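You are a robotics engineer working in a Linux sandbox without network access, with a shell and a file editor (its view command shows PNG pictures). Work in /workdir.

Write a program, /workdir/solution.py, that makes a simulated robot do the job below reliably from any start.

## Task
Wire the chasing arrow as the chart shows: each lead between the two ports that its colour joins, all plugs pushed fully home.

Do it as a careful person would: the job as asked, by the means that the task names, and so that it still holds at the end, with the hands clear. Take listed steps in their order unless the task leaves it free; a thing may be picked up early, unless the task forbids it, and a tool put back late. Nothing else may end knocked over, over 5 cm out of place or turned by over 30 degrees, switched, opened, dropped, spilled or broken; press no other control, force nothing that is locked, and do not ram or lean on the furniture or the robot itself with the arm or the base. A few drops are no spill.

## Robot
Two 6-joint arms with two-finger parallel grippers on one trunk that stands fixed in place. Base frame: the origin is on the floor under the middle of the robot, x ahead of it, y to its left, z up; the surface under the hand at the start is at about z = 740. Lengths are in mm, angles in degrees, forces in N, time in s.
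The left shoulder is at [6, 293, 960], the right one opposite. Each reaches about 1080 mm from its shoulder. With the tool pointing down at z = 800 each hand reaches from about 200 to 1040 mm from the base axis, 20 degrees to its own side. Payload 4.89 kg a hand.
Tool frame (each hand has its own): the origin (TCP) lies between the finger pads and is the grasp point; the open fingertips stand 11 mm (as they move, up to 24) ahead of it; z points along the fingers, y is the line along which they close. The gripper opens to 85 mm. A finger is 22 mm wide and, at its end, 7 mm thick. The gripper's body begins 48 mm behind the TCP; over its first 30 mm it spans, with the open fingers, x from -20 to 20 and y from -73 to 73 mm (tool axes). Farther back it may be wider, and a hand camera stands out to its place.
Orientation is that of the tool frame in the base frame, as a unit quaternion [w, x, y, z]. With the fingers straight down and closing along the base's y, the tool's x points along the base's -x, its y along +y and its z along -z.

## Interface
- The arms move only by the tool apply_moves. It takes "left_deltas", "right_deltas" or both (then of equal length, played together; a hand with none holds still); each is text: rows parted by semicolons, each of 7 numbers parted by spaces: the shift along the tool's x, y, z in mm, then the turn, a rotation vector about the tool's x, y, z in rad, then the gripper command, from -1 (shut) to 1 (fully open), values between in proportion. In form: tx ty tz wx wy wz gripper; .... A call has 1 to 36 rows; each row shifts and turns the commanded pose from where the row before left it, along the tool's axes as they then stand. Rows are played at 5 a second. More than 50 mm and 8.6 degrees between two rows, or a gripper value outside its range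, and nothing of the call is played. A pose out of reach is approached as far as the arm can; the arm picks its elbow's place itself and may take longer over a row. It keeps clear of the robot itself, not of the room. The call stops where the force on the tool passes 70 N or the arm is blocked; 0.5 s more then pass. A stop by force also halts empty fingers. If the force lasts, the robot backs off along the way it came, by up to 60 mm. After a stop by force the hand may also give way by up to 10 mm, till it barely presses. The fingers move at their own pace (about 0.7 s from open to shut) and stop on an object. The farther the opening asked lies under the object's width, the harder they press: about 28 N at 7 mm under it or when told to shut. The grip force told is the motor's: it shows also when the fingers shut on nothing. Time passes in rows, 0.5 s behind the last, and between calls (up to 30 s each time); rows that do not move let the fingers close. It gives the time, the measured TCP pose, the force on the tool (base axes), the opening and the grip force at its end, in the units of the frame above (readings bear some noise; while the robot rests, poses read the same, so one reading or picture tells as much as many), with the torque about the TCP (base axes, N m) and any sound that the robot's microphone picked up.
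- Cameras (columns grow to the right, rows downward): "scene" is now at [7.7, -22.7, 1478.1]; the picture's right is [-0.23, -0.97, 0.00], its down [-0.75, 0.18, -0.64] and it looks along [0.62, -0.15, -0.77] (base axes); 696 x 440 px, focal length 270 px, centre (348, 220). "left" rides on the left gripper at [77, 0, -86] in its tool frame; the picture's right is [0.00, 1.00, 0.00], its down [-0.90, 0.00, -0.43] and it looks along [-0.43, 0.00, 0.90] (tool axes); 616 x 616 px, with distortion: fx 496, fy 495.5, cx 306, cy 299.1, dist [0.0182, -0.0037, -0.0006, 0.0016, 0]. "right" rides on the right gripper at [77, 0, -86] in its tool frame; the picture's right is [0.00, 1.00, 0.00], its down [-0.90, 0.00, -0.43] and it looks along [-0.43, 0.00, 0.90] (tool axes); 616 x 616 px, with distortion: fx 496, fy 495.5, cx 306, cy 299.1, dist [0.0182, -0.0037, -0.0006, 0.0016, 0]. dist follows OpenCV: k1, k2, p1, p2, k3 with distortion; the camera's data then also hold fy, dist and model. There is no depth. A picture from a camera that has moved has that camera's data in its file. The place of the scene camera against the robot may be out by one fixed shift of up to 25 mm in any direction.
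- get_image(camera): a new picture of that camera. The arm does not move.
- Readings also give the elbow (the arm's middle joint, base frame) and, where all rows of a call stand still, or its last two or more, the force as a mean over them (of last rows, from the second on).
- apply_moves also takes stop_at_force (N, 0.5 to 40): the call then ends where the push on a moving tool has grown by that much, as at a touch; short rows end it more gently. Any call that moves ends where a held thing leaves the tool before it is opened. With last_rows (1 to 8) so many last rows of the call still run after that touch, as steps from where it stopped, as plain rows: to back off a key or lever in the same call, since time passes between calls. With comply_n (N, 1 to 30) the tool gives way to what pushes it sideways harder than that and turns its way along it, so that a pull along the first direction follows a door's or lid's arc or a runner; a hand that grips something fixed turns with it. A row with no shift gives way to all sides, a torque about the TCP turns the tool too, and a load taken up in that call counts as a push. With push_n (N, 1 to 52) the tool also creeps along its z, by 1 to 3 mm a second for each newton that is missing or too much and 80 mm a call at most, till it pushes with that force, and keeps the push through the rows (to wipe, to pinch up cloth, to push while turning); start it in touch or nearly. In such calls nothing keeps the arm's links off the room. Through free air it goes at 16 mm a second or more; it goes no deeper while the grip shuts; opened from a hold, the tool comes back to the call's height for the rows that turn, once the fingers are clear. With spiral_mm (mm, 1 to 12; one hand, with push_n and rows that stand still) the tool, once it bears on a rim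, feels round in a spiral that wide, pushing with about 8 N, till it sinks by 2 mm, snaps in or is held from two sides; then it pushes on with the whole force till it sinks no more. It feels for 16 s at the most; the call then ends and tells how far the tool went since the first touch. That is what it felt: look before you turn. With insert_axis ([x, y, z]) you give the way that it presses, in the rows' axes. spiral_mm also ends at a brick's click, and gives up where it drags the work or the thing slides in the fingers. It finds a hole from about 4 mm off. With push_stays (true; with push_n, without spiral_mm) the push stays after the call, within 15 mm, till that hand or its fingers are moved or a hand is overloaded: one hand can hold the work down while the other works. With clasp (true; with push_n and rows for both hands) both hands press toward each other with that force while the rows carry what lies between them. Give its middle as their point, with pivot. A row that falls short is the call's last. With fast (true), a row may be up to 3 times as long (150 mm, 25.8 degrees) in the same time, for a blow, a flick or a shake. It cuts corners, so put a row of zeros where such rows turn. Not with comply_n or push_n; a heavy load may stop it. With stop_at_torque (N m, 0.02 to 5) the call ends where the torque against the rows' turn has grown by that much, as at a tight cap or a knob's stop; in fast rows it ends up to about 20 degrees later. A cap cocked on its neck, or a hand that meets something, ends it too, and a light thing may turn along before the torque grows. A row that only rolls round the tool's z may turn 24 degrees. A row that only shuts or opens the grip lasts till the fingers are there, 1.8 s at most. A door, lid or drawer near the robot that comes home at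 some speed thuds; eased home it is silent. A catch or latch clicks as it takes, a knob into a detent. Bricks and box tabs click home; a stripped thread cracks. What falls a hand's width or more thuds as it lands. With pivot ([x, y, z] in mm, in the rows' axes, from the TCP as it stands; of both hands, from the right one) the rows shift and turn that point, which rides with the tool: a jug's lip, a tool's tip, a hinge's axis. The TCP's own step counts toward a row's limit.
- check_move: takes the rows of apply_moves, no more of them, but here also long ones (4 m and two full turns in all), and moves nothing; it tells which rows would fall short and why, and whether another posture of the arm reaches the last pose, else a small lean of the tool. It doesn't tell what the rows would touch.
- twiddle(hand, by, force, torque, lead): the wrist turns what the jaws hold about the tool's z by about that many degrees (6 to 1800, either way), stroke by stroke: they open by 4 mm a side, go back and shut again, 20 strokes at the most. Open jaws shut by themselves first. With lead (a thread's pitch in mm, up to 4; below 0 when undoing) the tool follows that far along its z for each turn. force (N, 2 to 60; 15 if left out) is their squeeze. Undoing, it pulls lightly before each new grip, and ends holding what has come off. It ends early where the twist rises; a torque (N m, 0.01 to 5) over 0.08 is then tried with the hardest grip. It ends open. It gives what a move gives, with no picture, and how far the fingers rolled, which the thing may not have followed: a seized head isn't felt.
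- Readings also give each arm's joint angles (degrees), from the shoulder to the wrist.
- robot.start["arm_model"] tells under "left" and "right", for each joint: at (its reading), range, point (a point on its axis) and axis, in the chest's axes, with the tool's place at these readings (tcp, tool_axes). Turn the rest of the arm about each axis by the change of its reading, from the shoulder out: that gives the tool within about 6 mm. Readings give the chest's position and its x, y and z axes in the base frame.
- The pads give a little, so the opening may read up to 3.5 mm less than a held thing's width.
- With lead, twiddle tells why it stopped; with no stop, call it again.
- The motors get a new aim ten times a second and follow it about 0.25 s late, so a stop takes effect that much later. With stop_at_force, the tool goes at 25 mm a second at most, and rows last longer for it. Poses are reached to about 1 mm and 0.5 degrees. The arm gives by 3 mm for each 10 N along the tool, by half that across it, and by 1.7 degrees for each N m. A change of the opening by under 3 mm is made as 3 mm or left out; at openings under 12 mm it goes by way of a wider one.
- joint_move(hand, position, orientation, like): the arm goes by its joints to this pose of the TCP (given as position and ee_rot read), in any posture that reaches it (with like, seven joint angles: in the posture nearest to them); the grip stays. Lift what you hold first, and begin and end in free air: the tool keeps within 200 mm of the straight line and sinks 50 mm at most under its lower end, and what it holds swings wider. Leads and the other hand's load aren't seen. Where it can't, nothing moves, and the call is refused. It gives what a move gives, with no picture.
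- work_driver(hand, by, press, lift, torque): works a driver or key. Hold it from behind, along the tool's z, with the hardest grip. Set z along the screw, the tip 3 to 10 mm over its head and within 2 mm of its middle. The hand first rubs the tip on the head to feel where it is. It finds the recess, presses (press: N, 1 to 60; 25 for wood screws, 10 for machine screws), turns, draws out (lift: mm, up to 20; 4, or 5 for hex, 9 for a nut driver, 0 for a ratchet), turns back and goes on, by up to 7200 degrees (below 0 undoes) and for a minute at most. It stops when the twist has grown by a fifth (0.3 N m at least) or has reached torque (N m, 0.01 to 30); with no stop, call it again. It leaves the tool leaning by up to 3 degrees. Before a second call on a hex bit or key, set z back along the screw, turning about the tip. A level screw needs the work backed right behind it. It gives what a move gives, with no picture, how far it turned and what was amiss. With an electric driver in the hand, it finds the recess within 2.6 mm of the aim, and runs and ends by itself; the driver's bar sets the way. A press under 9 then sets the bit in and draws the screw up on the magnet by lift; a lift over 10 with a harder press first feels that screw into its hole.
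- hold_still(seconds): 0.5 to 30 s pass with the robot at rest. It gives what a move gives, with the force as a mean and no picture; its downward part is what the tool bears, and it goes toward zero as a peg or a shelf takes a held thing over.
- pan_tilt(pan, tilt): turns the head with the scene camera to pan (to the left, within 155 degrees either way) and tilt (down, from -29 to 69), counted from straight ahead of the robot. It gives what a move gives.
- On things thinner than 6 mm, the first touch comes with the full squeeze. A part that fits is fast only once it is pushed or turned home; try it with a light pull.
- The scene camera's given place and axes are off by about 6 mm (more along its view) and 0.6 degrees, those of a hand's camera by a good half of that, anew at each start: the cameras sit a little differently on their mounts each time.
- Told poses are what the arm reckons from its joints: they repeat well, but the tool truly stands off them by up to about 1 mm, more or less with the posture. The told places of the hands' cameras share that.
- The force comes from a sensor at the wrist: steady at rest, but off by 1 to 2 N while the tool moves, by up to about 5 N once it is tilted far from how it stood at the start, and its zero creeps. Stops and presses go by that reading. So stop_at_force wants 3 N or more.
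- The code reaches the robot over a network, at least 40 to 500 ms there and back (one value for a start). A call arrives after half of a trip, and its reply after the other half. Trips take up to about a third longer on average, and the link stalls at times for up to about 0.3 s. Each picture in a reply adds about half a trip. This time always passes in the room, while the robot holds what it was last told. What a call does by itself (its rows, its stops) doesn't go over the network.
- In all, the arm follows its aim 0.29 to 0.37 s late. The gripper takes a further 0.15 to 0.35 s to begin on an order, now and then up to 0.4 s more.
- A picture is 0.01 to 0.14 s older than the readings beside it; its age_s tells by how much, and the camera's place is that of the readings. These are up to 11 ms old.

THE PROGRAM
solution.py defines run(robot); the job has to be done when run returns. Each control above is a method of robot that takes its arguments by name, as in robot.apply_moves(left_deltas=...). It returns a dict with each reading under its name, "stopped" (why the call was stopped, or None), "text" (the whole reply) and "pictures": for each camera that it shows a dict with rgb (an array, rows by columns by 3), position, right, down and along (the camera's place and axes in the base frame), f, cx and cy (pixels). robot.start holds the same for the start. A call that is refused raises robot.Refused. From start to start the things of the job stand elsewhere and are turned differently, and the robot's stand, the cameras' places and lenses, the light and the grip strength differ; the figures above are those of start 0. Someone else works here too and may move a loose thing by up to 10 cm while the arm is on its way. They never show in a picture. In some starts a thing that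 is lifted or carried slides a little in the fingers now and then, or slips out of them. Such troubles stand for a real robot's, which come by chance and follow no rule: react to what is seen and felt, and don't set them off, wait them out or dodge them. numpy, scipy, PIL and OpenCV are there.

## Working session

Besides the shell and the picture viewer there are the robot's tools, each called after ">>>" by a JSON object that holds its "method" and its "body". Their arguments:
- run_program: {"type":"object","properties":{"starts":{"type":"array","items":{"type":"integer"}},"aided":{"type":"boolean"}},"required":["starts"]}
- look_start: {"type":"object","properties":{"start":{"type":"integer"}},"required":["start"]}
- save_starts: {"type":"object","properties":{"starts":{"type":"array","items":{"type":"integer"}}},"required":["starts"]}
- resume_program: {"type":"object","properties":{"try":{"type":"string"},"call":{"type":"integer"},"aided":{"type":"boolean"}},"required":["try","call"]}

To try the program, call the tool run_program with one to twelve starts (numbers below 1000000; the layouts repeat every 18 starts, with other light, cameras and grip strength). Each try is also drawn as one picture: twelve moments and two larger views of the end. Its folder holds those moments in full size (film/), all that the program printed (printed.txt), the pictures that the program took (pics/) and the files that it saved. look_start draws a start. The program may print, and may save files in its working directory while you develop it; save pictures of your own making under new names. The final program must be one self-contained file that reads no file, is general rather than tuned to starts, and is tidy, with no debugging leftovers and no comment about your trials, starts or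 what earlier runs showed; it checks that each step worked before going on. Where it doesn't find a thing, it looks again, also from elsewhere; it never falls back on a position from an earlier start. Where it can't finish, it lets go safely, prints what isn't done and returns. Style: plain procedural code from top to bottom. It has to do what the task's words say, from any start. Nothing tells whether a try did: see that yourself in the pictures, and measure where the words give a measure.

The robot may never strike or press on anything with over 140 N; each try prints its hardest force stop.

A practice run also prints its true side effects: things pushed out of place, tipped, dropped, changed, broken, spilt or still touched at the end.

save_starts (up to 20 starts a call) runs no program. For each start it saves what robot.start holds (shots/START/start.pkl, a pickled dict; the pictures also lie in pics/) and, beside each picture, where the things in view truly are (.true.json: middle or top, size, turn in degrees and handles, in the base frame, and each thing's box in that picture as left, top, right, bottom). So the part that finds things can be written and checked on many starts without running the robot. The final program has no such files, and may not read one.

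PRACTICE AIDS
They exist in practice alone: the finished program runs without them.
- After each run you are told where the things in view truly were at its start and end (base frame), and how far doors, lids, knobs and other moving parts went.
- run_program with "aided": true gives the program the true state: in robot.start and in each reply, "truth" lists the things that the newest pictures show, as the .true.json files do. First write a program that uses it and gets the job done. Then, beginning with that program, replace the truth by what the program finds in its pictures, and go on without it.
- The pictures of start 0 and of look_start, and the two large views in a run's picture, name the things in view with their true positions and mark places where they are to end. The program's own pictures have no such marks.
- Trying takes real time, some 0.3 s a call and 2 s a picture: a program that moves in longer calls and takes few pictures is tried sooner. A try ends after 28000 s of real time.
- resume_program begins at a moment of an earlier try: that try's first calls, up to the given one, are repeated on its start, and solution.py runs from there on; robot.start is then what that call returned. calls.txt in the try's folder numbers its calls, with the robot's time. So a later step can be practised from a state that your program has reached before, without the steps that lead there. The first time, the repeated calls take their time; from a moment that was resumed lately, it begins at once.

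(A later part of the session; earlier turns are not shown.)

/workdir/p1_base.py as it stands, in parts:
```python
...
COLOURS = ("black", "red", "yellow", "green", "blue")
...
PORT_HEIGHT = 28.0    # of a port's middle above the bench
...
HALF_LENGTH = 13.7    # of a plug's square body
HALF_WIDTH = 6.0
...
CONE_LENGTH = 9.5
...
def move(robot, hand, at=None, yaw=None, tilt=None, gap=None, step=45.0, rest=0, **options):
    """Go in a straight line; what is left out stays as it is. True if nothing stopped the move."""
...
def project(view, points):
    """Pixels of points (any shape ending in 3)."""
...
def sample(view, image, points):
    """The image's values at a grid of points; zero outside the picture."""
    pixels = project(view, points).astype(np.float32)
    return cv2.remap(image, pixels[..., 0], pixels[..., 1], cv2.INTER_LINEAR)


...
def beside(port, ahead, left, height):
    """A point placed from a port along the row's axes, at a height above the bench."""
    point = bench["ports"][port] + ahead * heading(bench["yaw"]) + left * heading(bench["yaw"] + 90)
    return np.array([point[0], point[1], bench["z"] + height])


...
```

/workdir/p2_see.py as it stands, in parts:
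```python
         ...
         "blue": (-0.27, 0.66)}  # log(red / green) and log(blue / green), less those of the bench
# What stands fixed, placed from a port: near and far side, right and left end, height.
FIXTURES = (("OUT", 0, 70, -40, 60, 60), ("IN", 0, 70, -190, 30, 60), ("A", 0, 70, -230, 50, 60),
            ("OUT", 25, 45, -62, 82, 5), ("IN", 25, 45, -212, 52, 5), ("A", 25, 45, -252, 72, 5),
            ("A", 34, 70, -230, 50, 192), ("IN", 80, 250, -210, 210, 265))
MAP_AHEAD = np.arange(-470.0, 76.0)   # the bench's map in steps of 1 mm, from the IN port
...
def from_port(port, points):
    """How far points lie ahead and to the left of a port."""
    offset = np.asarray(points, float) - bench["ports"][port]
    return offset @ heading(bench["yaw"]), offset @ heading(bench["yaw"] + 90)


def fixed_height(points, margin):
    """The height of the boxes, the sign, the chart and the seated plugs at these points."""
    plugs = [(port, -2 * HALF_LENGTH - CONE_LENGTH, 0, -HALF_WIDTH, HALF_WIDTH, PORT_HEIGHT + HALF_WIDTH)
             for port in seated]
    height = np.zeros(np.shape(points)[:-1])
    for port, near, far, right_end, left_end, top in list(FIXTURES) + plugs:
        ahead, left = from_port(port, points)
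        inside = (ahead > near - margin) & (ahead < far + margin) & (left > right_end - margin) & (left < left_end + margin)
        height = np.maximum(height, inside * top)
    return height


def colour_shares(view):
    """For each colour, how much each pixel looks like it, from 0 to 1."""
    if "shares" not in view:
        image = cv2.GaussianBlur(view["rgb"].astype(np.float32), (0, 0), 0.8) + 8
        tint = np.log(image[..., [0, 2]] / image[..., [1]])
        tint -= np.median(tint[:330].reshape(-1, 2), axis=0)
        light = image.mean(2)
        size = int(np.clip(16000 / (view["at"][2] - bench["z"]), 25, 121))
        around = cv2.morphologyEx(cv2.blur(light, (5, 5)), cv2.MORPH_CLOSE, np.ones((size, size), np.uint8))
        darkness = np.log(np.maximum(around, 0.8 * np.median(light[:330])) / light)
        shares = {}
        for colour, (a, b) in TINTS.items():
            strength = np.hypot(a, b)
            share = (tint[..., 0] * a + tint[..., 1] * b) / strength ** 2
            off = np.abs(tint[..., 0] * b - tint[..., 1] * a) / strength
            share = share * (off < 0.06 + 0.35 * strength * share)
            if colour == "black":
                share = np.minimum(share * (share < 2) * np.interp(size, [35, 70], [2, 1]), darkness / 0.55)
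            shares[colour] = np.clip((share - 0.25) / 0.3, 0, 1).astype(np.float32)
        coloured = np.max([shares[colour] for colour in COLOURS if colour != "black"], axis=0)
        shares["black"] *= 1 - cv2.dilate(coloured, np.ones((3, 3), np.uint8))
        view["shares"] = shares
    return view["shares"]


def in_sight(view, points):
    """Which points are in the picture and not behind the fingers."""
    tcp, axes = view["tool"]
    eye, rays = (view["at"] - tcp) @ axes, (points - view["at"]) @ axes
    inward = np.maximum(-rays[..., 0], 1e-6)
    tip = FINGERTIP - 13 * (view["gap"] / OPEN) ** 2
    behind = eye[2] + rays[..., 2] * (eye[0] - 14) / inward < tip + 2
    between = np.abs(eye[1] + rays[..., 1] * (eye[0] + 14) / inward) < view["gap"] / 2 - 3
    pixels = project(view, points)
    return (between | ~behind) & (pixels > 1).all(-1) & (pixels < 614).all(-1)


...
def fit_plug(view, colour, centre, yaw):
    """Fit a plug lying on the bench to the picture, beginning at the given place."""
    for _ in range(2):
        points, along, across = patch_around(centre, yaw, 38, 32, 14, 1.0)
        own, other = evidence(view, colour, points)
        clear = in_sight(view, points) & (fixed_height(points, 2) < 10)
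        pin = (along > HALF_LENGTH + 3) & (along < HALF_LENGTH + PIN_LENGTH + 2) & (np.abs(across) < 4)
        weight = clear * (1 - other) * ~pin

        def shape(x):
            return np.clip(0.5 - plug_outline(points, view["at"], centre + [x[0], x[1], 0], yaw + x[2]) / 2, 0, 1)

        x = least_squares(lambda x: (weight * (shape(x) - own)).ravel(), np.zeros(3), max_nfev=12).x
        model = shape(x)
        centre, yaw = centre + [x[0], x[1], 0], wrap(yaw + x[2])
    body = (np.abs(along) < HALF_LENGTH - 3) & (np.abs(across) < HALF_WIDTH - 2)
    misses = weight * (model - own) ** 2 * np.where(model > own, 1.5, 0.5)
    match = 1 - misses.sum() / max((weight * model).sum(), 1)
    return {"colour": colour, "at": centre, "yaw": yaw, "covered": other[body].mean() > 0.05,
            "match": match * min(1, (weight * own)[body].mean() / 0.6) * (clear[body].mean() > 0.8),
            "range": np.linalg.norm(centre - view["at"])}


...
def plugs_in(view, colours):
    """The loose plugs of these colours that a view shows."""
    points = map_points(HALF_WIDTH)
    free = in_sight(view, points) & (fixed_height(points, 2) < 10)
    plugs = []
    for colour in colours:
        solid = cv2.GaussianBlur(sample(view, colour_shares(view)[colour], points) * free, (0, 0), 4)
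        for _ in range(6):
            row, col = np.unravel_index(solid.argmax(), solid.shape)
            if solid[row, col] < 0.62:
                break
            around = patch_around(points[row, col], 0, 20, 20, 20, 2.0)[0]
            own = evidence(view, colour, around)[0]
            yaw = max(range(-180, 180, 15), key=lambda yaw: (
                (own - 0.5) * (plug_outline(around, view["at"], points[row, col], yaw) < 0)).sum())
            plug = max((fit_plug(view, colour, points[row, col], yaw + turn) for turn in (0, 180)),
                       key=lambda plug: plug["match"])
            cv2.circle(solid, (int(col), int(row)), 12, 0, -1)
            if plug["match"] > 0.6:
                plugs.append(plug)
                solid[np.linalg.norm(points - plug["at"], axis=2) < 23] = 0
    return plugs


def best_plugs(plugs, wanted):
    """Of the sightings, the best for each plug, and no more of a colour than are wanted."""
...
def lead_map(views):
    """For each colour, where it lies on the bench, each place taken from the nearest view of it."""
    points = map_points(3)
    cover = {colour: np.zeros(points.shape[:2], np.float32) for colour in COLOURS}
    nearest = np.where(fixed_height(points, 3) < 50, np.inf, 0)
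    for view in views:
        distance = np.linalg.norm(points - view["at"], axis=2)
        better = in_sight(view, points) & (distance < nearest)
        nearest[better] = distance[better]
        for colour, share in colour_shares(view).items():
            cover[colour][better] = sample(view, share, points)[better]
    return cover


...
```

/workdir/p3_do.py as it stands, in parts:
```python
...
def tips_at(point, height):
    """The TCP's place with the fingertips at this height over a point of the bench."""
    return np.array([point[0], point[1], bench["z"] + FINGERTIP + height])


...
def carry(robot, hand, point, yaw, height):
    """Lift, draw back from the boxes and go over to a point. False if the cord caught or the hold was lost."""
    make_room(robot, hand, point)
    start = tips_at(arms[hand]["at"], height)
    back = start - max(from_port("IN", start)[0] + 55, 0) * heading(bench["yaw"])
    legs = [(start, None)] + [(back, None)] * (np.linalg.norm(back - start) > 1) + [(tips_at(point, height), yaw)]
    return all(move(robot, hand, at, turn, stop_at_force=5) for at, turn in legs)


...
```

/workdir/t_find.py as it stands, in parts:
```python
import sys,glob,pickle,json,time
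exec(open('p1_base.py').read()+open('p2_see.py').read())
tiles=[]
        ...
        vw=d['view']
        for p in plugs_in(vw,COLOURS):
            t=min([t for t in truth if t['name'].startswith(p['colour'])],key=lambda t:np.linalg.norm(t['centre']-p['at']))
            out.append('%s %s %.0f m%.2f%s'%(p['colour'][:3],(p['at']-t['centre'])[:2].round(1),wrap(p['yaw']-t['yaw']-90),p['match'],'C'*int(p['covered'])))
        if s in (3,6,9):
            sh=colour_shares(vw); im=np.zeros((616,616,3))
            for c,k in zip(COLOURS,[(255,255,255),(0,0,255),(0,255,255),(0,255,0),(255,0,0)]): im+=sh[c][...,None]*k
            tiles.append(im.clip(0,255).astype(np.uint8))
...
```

```bash
cd /workdir && python3 - <<'EOF'
s=open('p2_see.py').read()
a=s.index('def fixed_height'); b=s.index('def colour_shares')
s=s[:a]+'''def fixed_blocks():
    """The fixtures and the seated plugs: port, near and far side, right and left end, bottom and top."""
    plug = (-2 * HALF_LENGTH - CONE_LENGTH, 0, -HALF_WIDTH, HALF_WIDTH, PORT_HEIGHT - HALF_WIDTH, PORT_HEIGHT + HALF_WIDTH)
    return list(FIXTURES) + [(port, *plug) for port in seated]


def fixed_height(points, margin):
    height = np.zeros(np.shape(points)[:-1])
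    for port, near, far, right_end, left_end, _, top in fixed_blocks():
        ahead, left = from_port(port, points)
        inside = (ahead > near - margin) & (ahead < far + margin) & (left > right_end - margin) & (left < left_end + margin)
        height = np.maximum(height, inside * top)
    return height


def bench_pixels(view):
    """One where the picture shows the bench or loose things, zero where it shows fixtures or seated plugs."""
    if "bench" not in view:
        mask = np.ones(view["rgb"].shape[:2], np.float32)
        for port, near, far, right_end, left_end, bottom, top in fixed_blocks():
            points = [beside(port, ahead, left, height) for ahead in (near - 2, far + 2) for height in (bottom - 1, top + 1)
                      for left in np.linspace(right_end - 2, left_end + 2, 15)]
            cv2.fillConvexPoly(mask, cv2.convexHull(project(view, points).round().astype(np.int32)), 0)
        view["bench"] = mask
    return view["bench"]


'''+s[b:]
s=s.replace('''# What stands fixed, placed from a port: near and far side, right and left end, height.
FIXTURES = (("OUT", 0, 70, -40, 60, 60), ("IN", 0, 70, -190, 30, 60), ("A", 0, 70, -230, 50, 60),
            ("OUT", 25, 45, -62, 82, 5), ("IN", 25, 45, -212, 52, 5), ("A", 25, 45, -252, 72, 5),
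            ("A", 34, 70, -230, 50, 192), ("IN", 80, 250, -210, 210, 265))''','''# The boxes, their tabs, the sign and the chart, each placed from a port.
FIXTURES = (("OUT", 0, 70, -40, 60, 0, 60), ("IN", 0, 70, -190, 30, 0, 60), ("A", 0, 70, -230, 50, 0, 60),
            ("OUT", 25, 45, -62, 82, 0, 5), ("IN", 25, 45, -212, 52, 0, 5), ("A", 25, 45, -252, 72, 0, 5),
            ("A", 34, 70, -230, 50, 0, 192), ("IN", 80, 250, -210, 210, 0, 265))''')
s=s.replace('''    """Which points are in the picture and not behind the fingers."""''','''    """Which points are in the picture, and neither behind the fingers nor behind something fixed."""''')
s=s.replace('''    pixels = project(view, points)
    return (between | ~behind) & (pixels > 1).all(-1) & (pixels < 614).all(-1)''','''    return (between | ~behind) & (sample(view, bench_pixels(view), points) > 0.99)''')
s=s.replace("clear = in_sight(view, points) & (fixed_height(points, 2) < 10)","clear = in_sight(view, points)")
s=s.replace("free = in_sight(view, points) & (fixed_height(points, 2) < 10)","free = in_sight(view, points)")
s=s.replace("nearest = np.where(fixed_height(points, 3) < 50, np.inf, 0)","nearest = np.full(points.shape[:2], np.inf)")
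open('p2_see.py','w').write(s)
s=open('p3_do.py').read()
s=s.replace('''    legs = [(start, None)] + [(back, None)] * (np.linalg.norm(back - start) > 1) + [(tips_at(point, height), yaw)]
    return all(move(robot, hand, at, turn, stop_at_force=5) for at, turn in legs)''','''    legs = [start, back] if np.linalg.norm(back - start) > 1 else [start]
    return (all(move(robot, hand, at, stop_at_force=5) for at in legs)
            and move(robot, hand, tips_at(point, height), yaw, stop_at_force=5))''')
open('p3_do.py','w').write(s)
s=open('t_find.py').read()
s=s.replace("for p in plugs_in(vw,COLOURS):","for p in best_plugs(plugs_in(vw,COLOURS),dict.fromkeys(COLOURS,4)):").replace("im+=sh[c][...,None]*k","im+=(sh[c]*(0.3+0.7*bench_pixels(vw)))[...,None]*k")
s=s.replace("            out.append(","            if p['match']<0.93 or np.linalg.norm(p['at']-t['centre'])>3: out.append(")
open('t_find.py','w').write(s)
EOF
python3 t_find.py | cut -c1-330; cat p1_base.py p2_see.py p3_do.py dev2.py > solution.py; cat runs/014_*/log.txt
```

```text
0 0 1.1s 
1 2 1.1s bla [-1.2  0.9] -2 m0.93 | gre [ 1.6 -2.8] 173 m0.82
2 0 1.0s 
3 0 1.0s 
4 1 0.8s bla [1.  0.4] 1 m0.92
5 0 0.9s 
6 1 1.0s bla [-1.4 -1.1] -1 m0.93
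7 0 0.8s 
8 0 0.9s 
9 1 0.9s bla [0.1 2.7] 4 m0.90
10 0 1.1s 
70 #43 v-1 read_chart {'black': ['OUT', 'IN'], 'red': ['1', 'B'], 'yellow': ['2', 'D'], 'green': ['3', 'A'], 'blue': ['4', 'C']}
73 #46 v1 survey 2 views, 10/10 plugs, worst 0.94
79 #48 v2 find_holds green u,v [-20.2, -563.29] yaw -82 m 0.97 cov 0 -> [265, 290, 315, 340, 365, 390]
84    #51 right STOP: stopped in row 17 (right hand): the force on the tool changed by as mu | heard None [711.1, -296.5, 763.9] F [0.2, 0.9, 0.1] gap 15.7 0.1 []
92 #53 v2 take right s=265 True tip 0.7 gap 3.2 F 27.3
92 #53 v2 clear_spot [-82.0, -572.0]
49 #39 v-1 read_chart {'black': ['OUT', 'IN'], 'red': ['1', 'B'], 'yellow': ['2', 'D'], 'green': ['3', 'A'], 'blue': ['4', 'C']}
52 #42 v1 survey 2 views, 10/10 plugs, worst 0.94
57 #44 v2 find_holds green u,v [-70.04, -446.43] yaw -80 m 0.97 cov 0 -> ['SQ', 45, 70, 95, 120, 145, 170, 195, 220, 245, 270, 295, 320, 345, 370, 395]
66 #48 v2 take right s=0 True tip 1.8 gap 12.0 F 39.8
66 #49 v3 held_offsets [0.75, 0.75] true ahead 5.3 side 0.3 drop 20.4 (exp 19.8) tilt 90 dyaw -0
```

View /workdir/v/a.png

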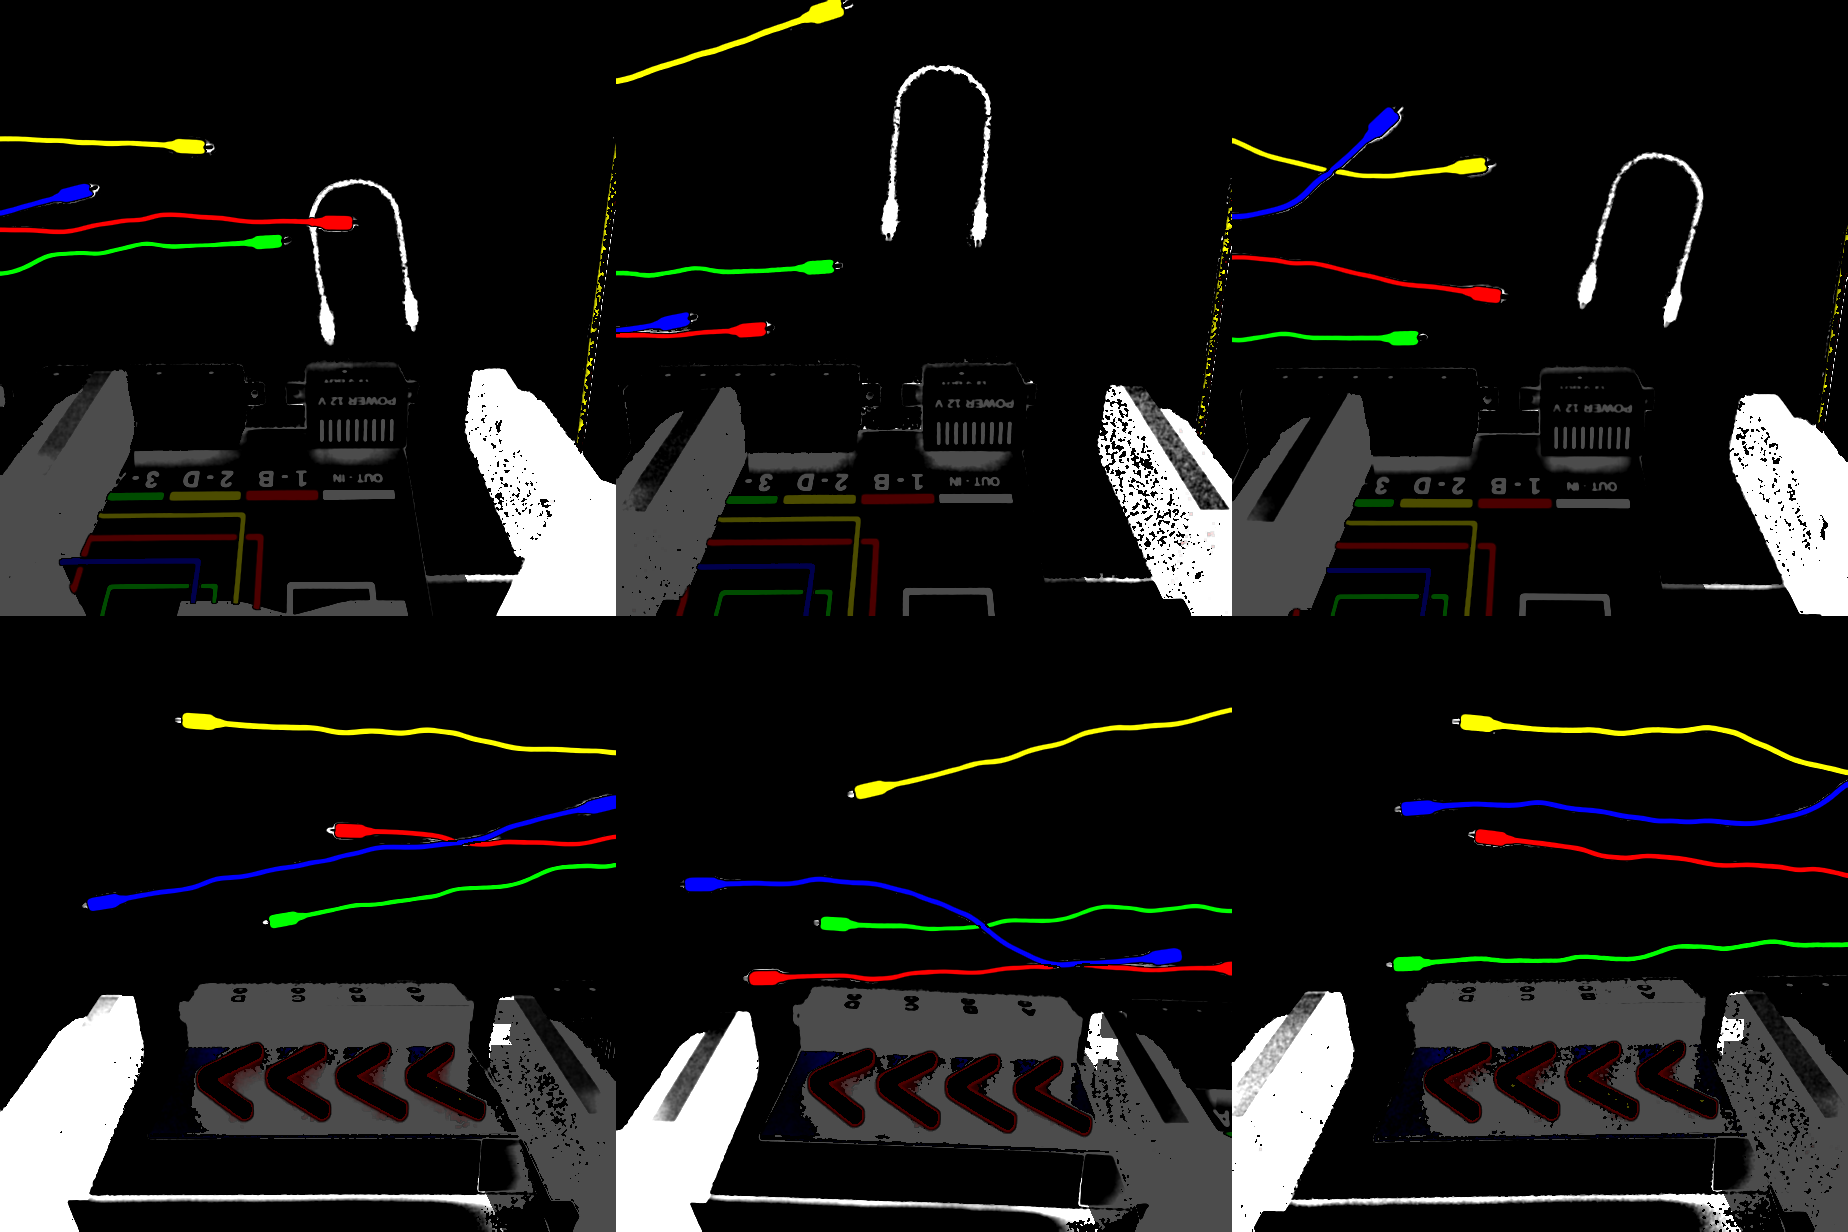

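>>> {"method": "run_program", "body": {"starts": [0,3], "aided": true}}

```text
start 0: the program ran to its end; ended at 652 s after 298 calls; force stops 0; side effects: none; picture: runs/015_start0/film.png
truly, at the start (base frame, mm): yellow lead middle [474.0, -157.0, 742.0]; yellow plug middle [446.0, 97.0, 746.0], turned 7.0 degrees; yellow plug middle [503.0, -412.0, 746.0], turned -174.0 degrees; blue lead middle [567.0, -188.0, 742.0]; blue plug middle [531.0, 66.0, 746.0], turned 9.0 degrees; blue plug middle [604.0, -441.0, 746.0], turned -172.0 degrees; red lead middle [638.0, -259.0, 742.0]; red plug middle [627.0, -3.0, 746.0], turned 3.0 degrees; red plug middle [651.0, -515.0, 746.0], turned -178.0 degrees; green lead middle [711.0, -305.0, 742.0]; green plug middle [677.0, -51.0, 746.0], turned 7.0 degrees; green plug middle [744.0, -559.0, 746.0], turned -172.0 degrees; black lead middle [546.0, 118.0, 742.0]; black plug middle [611.0, 181.0, 746.0], turned -62.0 degrees; black plug middle [653.0, 101.0, 746.0], turned -62.0 degrees
truly, at the end (base frame, mm): yellow lead middle [670.0, -286.0, 760.0]; yellow plug middle [751.0, -86.0, 769.0], turned -89.0 degrees; yellow plug middle [751.0, -485.0, 767.0], turned -90.0 degrees; blue lead middle [630.0, -289.0, 752.0]; blue plug middle [751.0, -158.0, 769.0], turned -90.0 degrees; blue plug middle [751.0, -424.0, 768.0], turned -92.0 degrees; red lead middle [640.0, -206.0, 751.0]; red plug middle [751.0, -50.0, 769.0], turned -90.0 degrees; red plug middle [748.0, -365.0, 768.0], turned -89.0 degrees; green lead middle [627.0, -236.0, 752.0]; green plug middle [751.0, -122.0, 769.0], turned -90.0 degrees; green plug middle [751.0, -305.0, 768.0], turned -90.0 degrees; black lead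 middle [666.0, 89.0, 759.0]; black plug middle [751.0, 145.0, 769.0], turned -90.0 degrees
end 652.0 calls 298 10

start 3: the program ran to its end; ended at 752 s after 394 calls; force stops 1, the hardest at 70 N; side effects: none; picture: runs/015_start3/film.png
truly, at the start (base frame, mm): yellow lead middle [517.0, -113.0, 742.0]; yellow plug middle [535.0, 143.0, 746.0], turned -4.0 degrees; yellow plug middle [500.0, -368.0, 746.0], turned 176.0 degrees; blue lead middle [630.0, -225.0, 743.0]; blue plug middle [579.0, 26.0, 746.0], turned 13.0 degrees; blue plug middle [676.0, -477.0, 746.0], turned -170.0 degrees; red lead middle [610.0, 33.0, 742.0]; red plug middle [611.0, 288.0, 746.0], turned -2.0 degrees; red plug middle [603.0, -223.0, 746.0], turned 178.0 degrees; green lead middle [655.0, -37.0, 742.0]; green plug middle [630.0, 217.0, 746.0], turned 3.0 degrees; green plug middle [695.0, -291.0, 746.0], turned -170.0 degrees; black lead middle [623.0, 308.0, 742.0]; black plug middle [706.0, 367.0, 746.0], turned -81.0 degrees; black plug middle [720.0, 278.0, 746.0], turned -81.0 degrees; wiring chart middle [939.0, 150.0, 873.0], turned -90.0 degrees
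truly, at the end (base frame, mm): yellow lead middle [666.0, -134.0, 755.0]; yellow plug middle [751.0, 63.0, 768.0], turned -88.0 degrees; yellow plug middle [751.0, -335.0, 768.0], turned -91.0 degrees; blue lead middle [632.0, -145.0, 748.0]; blue plug middle [747.0, -8.0, 767.0], turned -90.0 degrees; blue plug middle [751.0, -275.0, 767.0], turned -90.0 degrees; red lead middle [642.0, -55.0, 752.0]; red plug middle [751.0, 100.0, 768.0], turned -90.0 degrees; red plug middle [751.0, -215.0, 768.0], turned -90.0 degrees; green lead middle [645.0, -110.0, 759.0]; green plug middle [751.0, 28.0, 768.0], turned -90.0 degrees; green plug middle [751.0, -155.0, 768.0], turned -89.0 degrees; black lead middle [664.0, 225.0, 758.0]; black plug middle [751.0, 295.0, 769.0], turned -90.0 degrees; black plug middle [751.0, 155.0, 769.0], turned -90.0 degrees
end 752.3 calls 394 10
```

```bash
cd /workdir; sed -i 's/str(x\[.stopped.\])\[:70\]/str(x["stopped"]).split("): ")[-1][:60]/' dev2.py; grep -v "survey 2 views" runs/015_start0/log.txt | sed 's/stopped in row [0-9]* ([a-z]* hand): //' | cut -c1-200
```

```text
70 #43 v-1 read_chart {'black': ['OUT', 'IN'], 'red': ['1', 'B'], 'yellow': ['2', 'D'], 'green': ['3', 'A'], 'blue': ['4', 'C']}
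78 #48 v2 find_holds green u,v [-19.97, -563.41] yaw -82 m 0.97 cov 0 -> [260, 285, 310, 335, 360, 385]
84    #51 right STOP: the force on the tool changed by as mu | heard None [712.5, -301.6, 763.8] F [-0.2, 0.1, 1.0] gap 15.7 0.2 []
92 #53 v2 take right s=260 True tip 1.0 gap 3.2 F 27.6
92 #53 v2 clear_spot [-80.0, -564.0]
102    #57 right STOP: the force on the tool changed by as muc | heard None [581.6, -304.1, 768.2] F [-0.1, 0.5, 2.7] gap 2.9 27.9 []
118 #65 v5 find_holds green u,v [-43.73, -523.19] yaw -46 m 0.97 cov 0 -> [45, 150, 360, 385]
122    #68 right STOP: the force on the tool changed by as mu | heard None [689.9, -485.8, 764.0] F [-0.3, 0.6, 0.5] gap 15.7 0.1 []
130 #70 v5 take right s=45 True tip 0.8 gap 3.2 F 28.3
130 #70 v5 clear_spot [-80.0, -566.0]
136    #73 right STOP: the force on the tool changed by as muc | heard None [653.1, -529.4, 775.7] F [0.1, 0.3, 0.3] gap 3.2 28.1 []
152 #81 v8 find_holds green u,v [-82.85, -570.68] yaw -51 m 0.97 cov 0 -> ['SQ', 100, 280, 305]
162 #85 v8 take right s=0 True tip 1.6 gap 12.2 F 28.4
162 #86 v9 held_offsets [0.25, 1.75] true ahead 2.8 side -0.3 drop 15.7 (exp 19.6) tilt 80 dyaw -0
177 #89 v10 held_offsets [-0.5, 1.5] true ahead 2.8 side -0.6 drop 16.2 (exp 19.6) tilt 80 dyaw -0
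182    #92 right STOP: it sank and bears again, or is held fro | heard None [744.0, -304.1, 788.8] F [-0.9, 0.2, 0.7] gap 12.2 28.2 [[2.3, -0.1, 0.3]]
197 #96 v11 seat_gap ('A', 'green') None true [742.0, -328.0, 746.0] -86.0 90 port [764.4, -304.0, 767.6]
205 #101 v14 find_holds green u,v [-22.17, -332.11] yaw 4 m 0.97 cov 0 -> ['SQ', 45, 70, 125, 185, 210, 235, 260, 285, 310, 335]
216 #105 v14 take right s=0 True tip 1.9 gap 12.2 F 27.6
216 #106 v15 held_offsets [0.75, -0.25] true ahead 4.2 side -0.3 drop 19.0 (exp 19.9) tilt 90 dyaw -0
224 #110 v16 held_offsets [-0.25, -0.25] true ahead 4.3 side -0.4 drop 19.2 (exp 19.9) tilt 90 dyaw -0
228    #113 right STOP: it sank and bears again, or is held fro | heard snap [746.4, -304.2, 786.4] F [-1.5, 0.0, 0.4] gap 12.2 27.5 [[6.6, 0.1, -1.0]]
238 #117 v17 seat_gap ('A', 'green') -0.0 true [751.0, -305.0, 768.0] -90.0 91 port [764.4, -304.0, 767.6]
247 #122 v20 find_holds green u,v [-99.15, -76.98] yaw 36 m 0.97 cov 0 -> ['SQ', 70, 95, 165, 190, 215, 240, 265, 290, 360]
258 #126 v20 take left s=0 True tip 1.7 gap 12.2 F 27.9
258 #127 v21 held_offsets [0.0, -0.5] true ahead 6.1 side -0.5 drop 17.8 (exp 19.7) tilt 88 dyaw 0
265 #130 v22 held_offsets [-0.5, 0.0] true ahead 5.4 side 0.3 drop 18.1 (exp 19.7) tilt 88 dyaw -0
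269    #133 left STOP: it sank and bears again, or is held from | heard snap [746.3, -122.5, 788.2] F [-2.2, -0.1, 1.7] gap 12.2 27.4 [[8.0, 0.0, 1.2]]
280 #137 v23 seat_gap ('3', 'green') 1.0 true [751.0, -122.0, 769.0] -90.0 87 port [763.6, -122.0, 766.5]
289 #142 v26 find_holds red u,v [-112.44, -519.67] yaw -87 m 0.97 cov 0 -> ['SQ', 45, 70, 95, 120, 145, 170, 195, 235, 260, 285, 310, 335, 360]
300 #146 v26 take right s=0 True tip 2.0 gap 12.2 F 27.6
300 #147 v27 held_offsets [1.25, 0.5] true ahead 4.4 side 0.7 drop 19.1 (exp 20.0) tilt 91 dyaw 0
311 #150 v28 held_offsets [5.0, -0.25] true ahead 4.3 side -1.0 drop 19.5 (exp 20.0) tilt 91 dyaw -0
315    #153 right STOP: it sank and bears again, or is held fro | heard None [744.2, -364.0, 787.0] F [4.3, 0.3, -1.9] gap 12.2 28.1 [[4.1, 0.0, 0.0]]
330 #157 v29 seat_gap ('B', 'red') 3.5 true [748.0, -365.0, 768.0] -88.0 90 port [764.6, -364.0, 767.6]
339 #162 v32 find_holds red u,v [-136.05, 26.26] yaw 95 m 0.97 cov 0 -> ['SQ', 45, 70, 95, 120, 145, 215, 370, 395]
350 #166 v32 take left s=0 True tip 2.2 gap 12.2 F 28.0
350 #167 v33 held_offsets [-0.5, -2.25] true ahead 4.7 side -1.1 drop 19.3 (exp 20.2) tilt 90 dyaw 0
359 #170 v34 held_offsets [-1.0, -0.75] true ahead 4.7 side 1.0 drop 19.1 (exp 20.2) tilt 90 dyaw 1
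363    #173 left STOP: it sank and bears again, or is held from | heard snap [747.6, -50.7, 788.9] F [-1.5, -1.5, 1.3] gap 12.2 27.9 [[8.1, -0.1, 1.1]]
374 #177 v35 seat_gap ('1', 'red') 0.5 true [751.0, -50.0, 769.0] -90.0 87 port [763.2, -50.0, 766.9]
383 #182 v38 find_holds blue u,v [-159.45, -445.72] yaw -82 m 0.97 cov 0 -> ['SQ', 45, 70, 95, 120, 235, 305, 330, 355, 380]
393 #186 v38 take right s=0 True tip 2.2 gap 12.2 F 27.8
393 #187 v39 held_offsets [0.25, 0.25] true ahead 3.8 side 0.5 drop 19.3 (exp 20.2) tilt 91 dyaw -0
402 #190 v40 held_offsets [-1.0, -0.25] true ahead 3.3 side -0.3 drop 19.0 (exp 20.2) tilt 90 dyaw -0
406    #193 right STOP: it sank and bears again, or is held fro | heard snap [747.4, -424.2, 786.7] F [1.4, 0.9, -0.4] gap 12.2 28.2 [[6.5, 0.0, -0.7]]
417 #197 v41 seat_gap ('C', 'blue') 0.5 true [751.0, -425.0, 768.0] -90.0 90 port [764.7, -424.0, 767.8]
426 #202 v44 find_holds blue u,v [-222.84, -6.7] yaw 99 m 0.97 cov 0 -> ['SQ', 45, 70, 95, 120, 365, 390]
437 #206 v44 take left s=0 True tip 1.8 gap 12.2 F 28.2
437 #207 v45 held_offsets [-1.0, -1.75] true ahead 3.8 side -0.4 drop 18.9 (exp 19.8) tilt 90 dyaw -0
450 #210 v46 held_offsets [-2.0, -1.75] true ahead 4.4 side -0.2 drop 19.2 (exp 19.8) tilt 90 dyaw 1
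455    #213 left STOP: it sank and bears again, or is held from | heard snap [747.9, -158.4, 788.3] F [-1.9, -0.7, 0.1] gap 12.2 27.8 [[8.5, 0.0, 1.2]]
465 #217 v47 seat_gap ('4', 'blue') 1.25 true [751.0, -158.0, 769.0] -90.0 87 port [763.8, -158.2, 766.3]
474 #222 v50 find_holds yellow u,v [-260.69, -416.0] yaw -84 m 0.97 cov 0 -> ['SQ', 45, 70, 95, 120, 145, 170, 195, 220, 245, 270, 295, 320, 345, 370, 395]
485 #226 v50 take right s=0 True tip 1.6 gap 12.2 F 28.2
485 #227 v51 held_offsets [0.5, -0.25] true ahead 3.8 side -0.1 drop 18.7 (exp 19.6) tilt 90 dyaw -0
498 #230 v52 held_offsets [-0.25, -0.5] true ahead 3.1 side -0.5 drop 19.1 (exp 19.6) tilt 90 dyaw -0
503    #233 right STOP: it sank and bears again, or is held fro | heard snap [747.1, -484.4, 785.5] F [-2.5, 1.1, 0.8] gap 12.2 27.7 [[5.7, 0.0, -0.9]]
514 #237 v53 seat_gap ('D', 'yellow') 0.5 true [751.0, -485.0, 767.0] -90.0 94 port [764.5, -484.1, 767.9]
523 #242 v56 find_holds yellow u,v [-284.47, -93.92] yaw 107 m 0.97 cov 0 -> ['SQ', 45, 70, 95, 120, 145, 170, 350, 375]
534 #246 v56 take left s=0 True tip 1.6 gap 12.2 F 28.1
534 #247 v57 held_offsets [-0.5, -2.5] true ahead 4.2 side -1.5 drop 18.7 (exp 19.6) tilt 90 dyaw 1
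547 #250 v58 held_offsets [-1.0, -1.75] true ahead 4.8 side 0.9 drop 18.7 (exp 19.6) tilt 90 dyaw 1
552    #253 left STOP: it sank and bears again, or is held from | heard snap [747.2, -86.8, 788.2] F [-1.9, -1.2, 1.0] gap 12.2 27.9 [[8.0, -0.2, 1.1]]
562 #257 v59 seat_gap ('2', 'yellow') 1.0 true [751.0, -86.0, 769.0] -89.0 87 port [763.2, -86.1, 766.7]
570 #262 v62 find_holds black u,v [-111.46, 95.93] yaw 26 m 0.93 cov 0 -> ['SQ', 45, 70, 95, 120, 145, 170, 195, 225, 250, 275]
581 #266 v62 take left s=0 True tip 1.4 gap 12.2 F 27.9
581 #267 v63 held_offsets [-0.25, 1.25] true ahead 5.4 side 0.1 drop 18.5 (exp 19.4) tilt 90 dyaw -0
590 #270 v64 held_offsets [-1.25, 1.75] true ahead 5.5 side 0.8 drop 18.8 (exp 19.4) tilt 90 dyaw -0
594    #273 left STOP: it sank and bears again, or is held from | heard snap [746.8, 4.1, 787.4] F [-2.3, -1.0, 0.7] gap 12.2 27.5 [[8.2, -0.4, 0.9]]
606 #277 v65 seat_gap ('IN', 'black') -2.0 true [751.0, 5.0, 769.0] -90.0 87 port [762.9, 5.0, 767.1]
614 #282 v68 find_holds black u,v [-142.96, 172.09] yaw 75 m 0.94 cov 0 -> ['SQ', 45, 70, 95, 120, 145, 170, 195, 225, 250, 280]
625 #286 v68 take left s=0 True tip 1.8 gap 12.2 F 27.5
625 #287 v69 held_offsets [-0.5, 0.75] true ahead 5.5 side -0.2 drop 18.9 (exp 19.8) tilt 90 dyaw 1
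633 #290 v70 held_offsets [-0.25, 1.5] true ahead 5.1 side 1.4 drop 18.8 (exp 19.8) tilt 90 dyaw 1
638    #293 left STOP: it sank and bears again, or is held from | heard snap [747.6, 144.5, 788.3] F [-1.3, -1.3, 0.0] gap 12.2 27.9 [[8.6, 0.2, 1.3]]
648 #297 v71 seat_gap ('OUT', 'black') -2.0 true [751.0, 145.0, 769.0] -90.0 87 port [763.2, 144.8, 766.6]
```

```bash
cd /workdir && grep -v "survey 2 views" runs/015_start3/log.txt | grep -v "take .* True" | sed 's/stopped in row [0-9]* ([a-z]* hand): //; s/, 70, .*\]/..]/' | cut -c1-190
```

```text
49 #39 v-1 read_chart {'black': ['OUT', 'IN'], 'red': ['1', 'B'], 'yellow': ['2', 'D'], 'green': ['3', 'A'], 'blue': ['4', 'C']}
56 #44 v2 find_holds green u,v [-69.74, -446.23] yaw -80 m 0.97 cov 0 -> ['SQ', 45..]
65 #49 v3 held_offsets [-0.5, 0.25] true ahead 4.6 side -0.5 drop 20.8 (exp 19.7) tilt 90 dyaw -0
74 #52 v4 held_offsets [-1.0, 0.25] true ahead 4.0 side 0.1 drop 20.9 (exp 19.7) tilt 90 dyaw -1
78    #55 right STOP: the force on the tool passed its limit  | heard snap [746.5, -154.8, 788.7] F [-0.2, 0.1, 0.8] gap 12.0 40.1 [[6.6, 0.1, 0.0]]
87 #59 v5 seat_gap ('A', 'green') -0.0 true [751.0, -155.0, 768.0] -91.0 90 port [763.5, -154.9, 768.8]
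94 #64 v8 find_holds blue u,v [-87.97, -632.78] yaw -80 m 0.97 cov 0 -> ['SQ', 45..]
104 #69 v9 held_offsets [0.0, 0.25] true ahead 4.7 side 0.3 drop 20.5 (exp 19.4) tilt 90 dyaw 0
115 #72 v10 held_offsets [-1.25, 0.0] true ahead 4.2 side 0.1 drop 20.5 (exp 19.4) tilt 90 dyaw 0
142 #79 v11 seat_gap ('C', 'blue') None true [746.0, -276.0, 767.0] -87.0 92 port [763.9, -274.4, 768.5]
149 #84 v14 find_holds blue u,v [-13.41, -430.97] yaw 5 m 0.92 cov 0 -> [45..]
152    #87 right STOP: the force on the tool changed by as mu | heard None [706.4, -281.2, 764.2] F [0.7, -0.1, 0.7] gap 15.7 0.0 []
163 #91 v14 take right s=45 False tip 85.5 gap 16.0 F 0.0
169 #96 v17 find_holds blue u,v [-13.32, -430.99] yaw 5 m 0.92 cov 0 -> [45..]
173    #99 right STOP: the force on the tool changed by as mu | heard None [707.1, -281.0, 764.3] F [0.5, -0.1, 0.5] gap 16.3 0.1 []
184 #103 v17 take right s=45 False tip 85.0 gap 16.0 F 0.1
191 #108 v20 find_holds green u,v [-135.41, 87.35] yaw 92 m 0.97 cov 0 -> [0, 45..]
200 #112 v20 clear_spot [-112.0, 68.0]
217 #122 v23 find_holds green u,v [-111.37, 67.94] yaw 93 m 0.97 cov 0 -> ['SQ', 45..]
226 #127 v24 held_offsets [0.0, -0.75] true ahead 2.8 side 0.4 drop 20.6 (exp 19.5) tilt 90 dyaw 0
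238 #130 v25 held_offsets [-1.0, -0.75] true ahead 2.2 side 0.5 drop 20.7 (exp 19.5) tilt 92 dyaw 0
241    #133 left STOP: it sank and bears again, or is held from | heard snap [749.9, 27.9, 790.1] F [-2.3, -0.7, 0.4] gap 12.0 40.5 [[8.6, 0.0, 1.5]]
251 #137 v26 seat_gap ('3', 'green') -0.25 true [751.0, 28.0, 768.0] -90.0 89 port [765.4, 28.6, 769.7]
258 #142 v29 find_holds blue u,v [-13.21, -430.9] yaw 5 m 0.93 cov 0 -> [45..]
262    #145 right STOP: the force on the tool changed by as mu | heard None [684.1, -291.5, 764.4] F [0.9, 0.0, 0.6] gap 16.3 0.1 []
273 #149 v29 take right s=70 False tip 84.6 gap 16.0 F 0.0
280 #154 v32 find_holds red u,v [-154.73, 133.35] yaw 89 m 0.97 cov 0 -> ['SQ', 45..]
289 #159 v33 held_offsets [0.25, -2.0] true ahead 3.3 side 0.7 drop 21.2 (exp 20.1) tilt 89 dyaw -1
300 #162 v34 held_offsets [0.25, -0.5] true ahead 2.6 side -0.1 drop 21.2 (exp 20.1) tilt 89 dyaw 0
304    #165 left STOP: it sank and bears again, or is held from | heard snap [749.9, 100.1, 791.3] F [-1.3, -1.2, -0.3] gap 12.0 39.8 [[8.9, 0.0, 1.7]]
313 #169 v35 seat_gap ('1', 'red') 0.25 true [751.0, 100.0, 769.0] -90.0 87 port [765.5, 100.8, 769.5]
321 #174 v38 find_holds red u,v [-173.38, -377.61] yaw -97 m 0.98 cov 0 -> [0, 315, 340, 365]
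329 #178 v38 clear_spot [-208.0, -344.0]
347 #188 v41 find_holds blue u,v [-13.54, -430.97] yaw 5 m 0.92 cov 0 -> [45..]
351    #191 right STOP: the force on the tool changed by as mu | heard None [681.0, -281.6, 764.3] F [0.8, 0.6, 0.2] gap 16.0 0.1 []
361 #195 v41 take right s=70 False tip 85.2 gap 16.0 F 0.1
369 #200 v44 find_holds blue u,v [-202.74, -80.26] yaw 113 m 0.97 cov 0 -> [0, 290, 315, 340, 365, 390]
377 #204 v44 clear_spot [-148.0, -72.0]
397 #214 v47 find_holds blue u,v [-146.7, -69.08] yaw 106 m 0.97 cov 0 -> ['SQ', 75, 100, 125, 150, 175, 200, 295, 320, 345, 370, 395]
406 #219 v48 held_offsets [0.75, -0.25] true ahead 4.5 side 0.6 drop 19.8 (exp 18.7) tilt 90 dyaw -0
414 #222 v49 held_offsets [0.0, 0.25] true ahead 3.8 side 0.9 drop 19.7 (exp 18.7) tilt 90 dyaw 0
442 #229 v50 seat_gap ('4', 'blue') 4.0 true [747.0, -9.0, 767.0] -88.0 93 port [765.4, -7.3, 769.7]
449 #234 v53 find_holds red u,v [-206.83, -357.69] yaw -94 m 0.96 cov 0 -> [0, 140, 165, 290, 315, 340, 365]
458 #238 v53 clear_spot [-146.0, -298.0]
477 #248 v56 find_holds red u,v [-146.16, -303.21] yaw -73 m 0.97 cov 0 -> [0, 45, 130, 155, 315, 340, 365, 390]
486 #252 v56 clear_spot [-144.0, -280.0]
502 #262 v59 find_holds red u,v [-142.17, -282.02] yaw -66 m 0.98 cov 0 -> ['SQ', 45, 105, 130, 155, 310, 335, 360, 385]
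511 #267 v60 held_offsets [0.5, 1.5] true ahead 4.7 side -0.3 drop 19.7 (exp 19.6) tilt 87 dyaw 1
519 #270 v61 held_offsets [3.0, 0.75] true ahead 4.7 side -0.2 drop 19.7 (exp 19.6) tilt 87 dyaw -1
523    #273 right STOP: it sank and bears again, or is held fro | heard snap [745.6, -215.1, 787.8] F [-2.2, 0.2, -0.2] gap 12.0 40.0 [[6.8, -0.7, -1.2]]
532 #277 v62 seat_gap ('B', 'red') -0.25 true [751.0, -215.0, 768.0] -90.0 90 port [763.7, -214.6, 768.7]
538 #282 v65 find_holds yellow u,v [-231.36, -13.0] yaw 76 m 0.97 cov 0 -> ['SQ', 45..]
548 #287 v66 held_offsets [-1.25, -3.25] true ahead 1.5 side 0.2 drop 20.7 (exp 19.6) tilt 90 dyaw 1
559 #290 v67 held_offsets [-2.5, -2.75] true ahead 1.3 side 0.8 drop 21.6 (exp 19.6) tilt 90 dyaw 0
562    #293 left STOP: it sank and bears again, or is held from | heard snap [751.0, 64.1, 790.6] F [-1.7, 0.4, 0.1] gap 12.0 39.7 [[9.1, 0.1, 1.1]]
572 #297 v68 seat_gap ('2', 'yellow') -0.25 true [751.0, 64.0, 769.0] -90.0 87 port [765.5, 64.8, 769.3]
578 #302 v71 find_holds blue u,v [-13.93, -430.6] yaw 1 m 0.92 cov 0 -> [45..]
582    #305 right STOP: the force on the tool changed by as mu | heard None [657.0, -264.7, 764.4] F [0.6, -0.6, 0.6] gap 16.0 0.1 []
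589 #307 v71 clear_spot [-82.0, -418.0]
607 #317 v74 find_holds blue u,v [-118.72, -429.16] yaw -6 m 0.97 cov 0 -> ['SQ', 45..]
617 #322 v75 held_offsets [-0.5, -0.5] true ahead 5.5 side -0.4 drop 21.0 (exp 19.9) tilt 90 dyaw -0
623 #325 v76 held_offsets [-1.25, 0.0] true ahead 5.1 side 0.2 drop 22.4 (exp 19.9) tilt 92 dyaw 0
626    #328 right STOP: it sank and bears again, or is held fro | heard snap [745.6, -275.1, 788.4] F [-1.9, -0.9, -0.1] gap 12.0 39.3 [[6.5, -0.5, -0.5]]
636 #332 v77 seat_gap ('C', 'blue') 0.25 true [751.0, -275.0, 767.0] -90.0 94 port [763.9, -274.4, 768.5]
643 #337 v80 find_holds yellow u,v [-258.27, -489.83] yaw -100 m 0.97 cov 0 -> ['SQ', 45..]
653 #342 v81 held_offsets [0.25, 0.25] true ahead 4.3 side -0.0 drop 20.5 (exp 19.4) tilt 90 dyaw -0
664 #345 v82 held_offsets [-0.5, -0.5] true ahead 4.4 side -0.4 drop 20.1 (exp 19.4) tilt 90 dyaw -1
668    #348 right STOP: it sank and bears again, or is held fro | heard snap [746.0, -334.9, 787.6] F [-2.1, -1.0, -0.2] gap 12.0 40.2 [[6.4, -0.6, -0.7]]
678 #352 v83 seat_gap ('D', 'yellow') 0.25 true [751.0, -335.0, 768.0] -91.0 91 port [764.0, -334.3, 768.5]
684 #357 v86 find_holds black u,v [-44.9, 122.68] yaw 8 m 0.94 cov 0 -> ['SQ', 45..]
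694 #362 v87 held_offsets [2.5, -0.25] true ahead 2.2 side 0.5 drop 21.3 (exp 20.2) tilt 90 dyaw -0
703 #366 v88 held_offsets [-0.5, 1.0] true ahead 2.1 side 0.4 drop 21.1 (exp 20.2) tilt 90 dyaw 0
706    #369 left STOP: it sank and bears again, or is held from | heard snap [750.4, 155.1, 790.9] F [-2.8, -0.8, 0.9] gap 12.0 40.3 [[8.5, 0.1, 1.4]]
716 #373 v89 seat_gap ('IN', 'black') -1.5 true [751.0, 155.0, 769.0] -90.0 87 port [765.6, 155.8, 769.4]
722 #378 v92 find_holds black u,v [-60.97, 195.65] yaw 47 m 0.94 cov 0 -> ['SQ', 45..]
731 #383 v93 held_offsets [-0.75, -0.75] true ahead 1.7 side 0.5 drop 20.9 (exp 19.8) tilt 90 dyaw -0
737 #386 v94 held_offsets [-1.0, 0.5] true ahead 1.9 side -0.3 drop 21.4 (exp 19.8) tilt 89 dyaw 0
740    #389 left STOP: it sank and bears again, or is held from | heard snap [751.0, 295.0, 790.7] F [-3.5, 0.3, 3.3] gap 12.0 40.0 [[8.7, 0.0, 1.4]]
749 #393 v95 seat_gap ('OUT', 'black') -2.25 true [751.0, 295.0, 769.0] -90.0 87 port [765.6, 296.1, 769.2]
```

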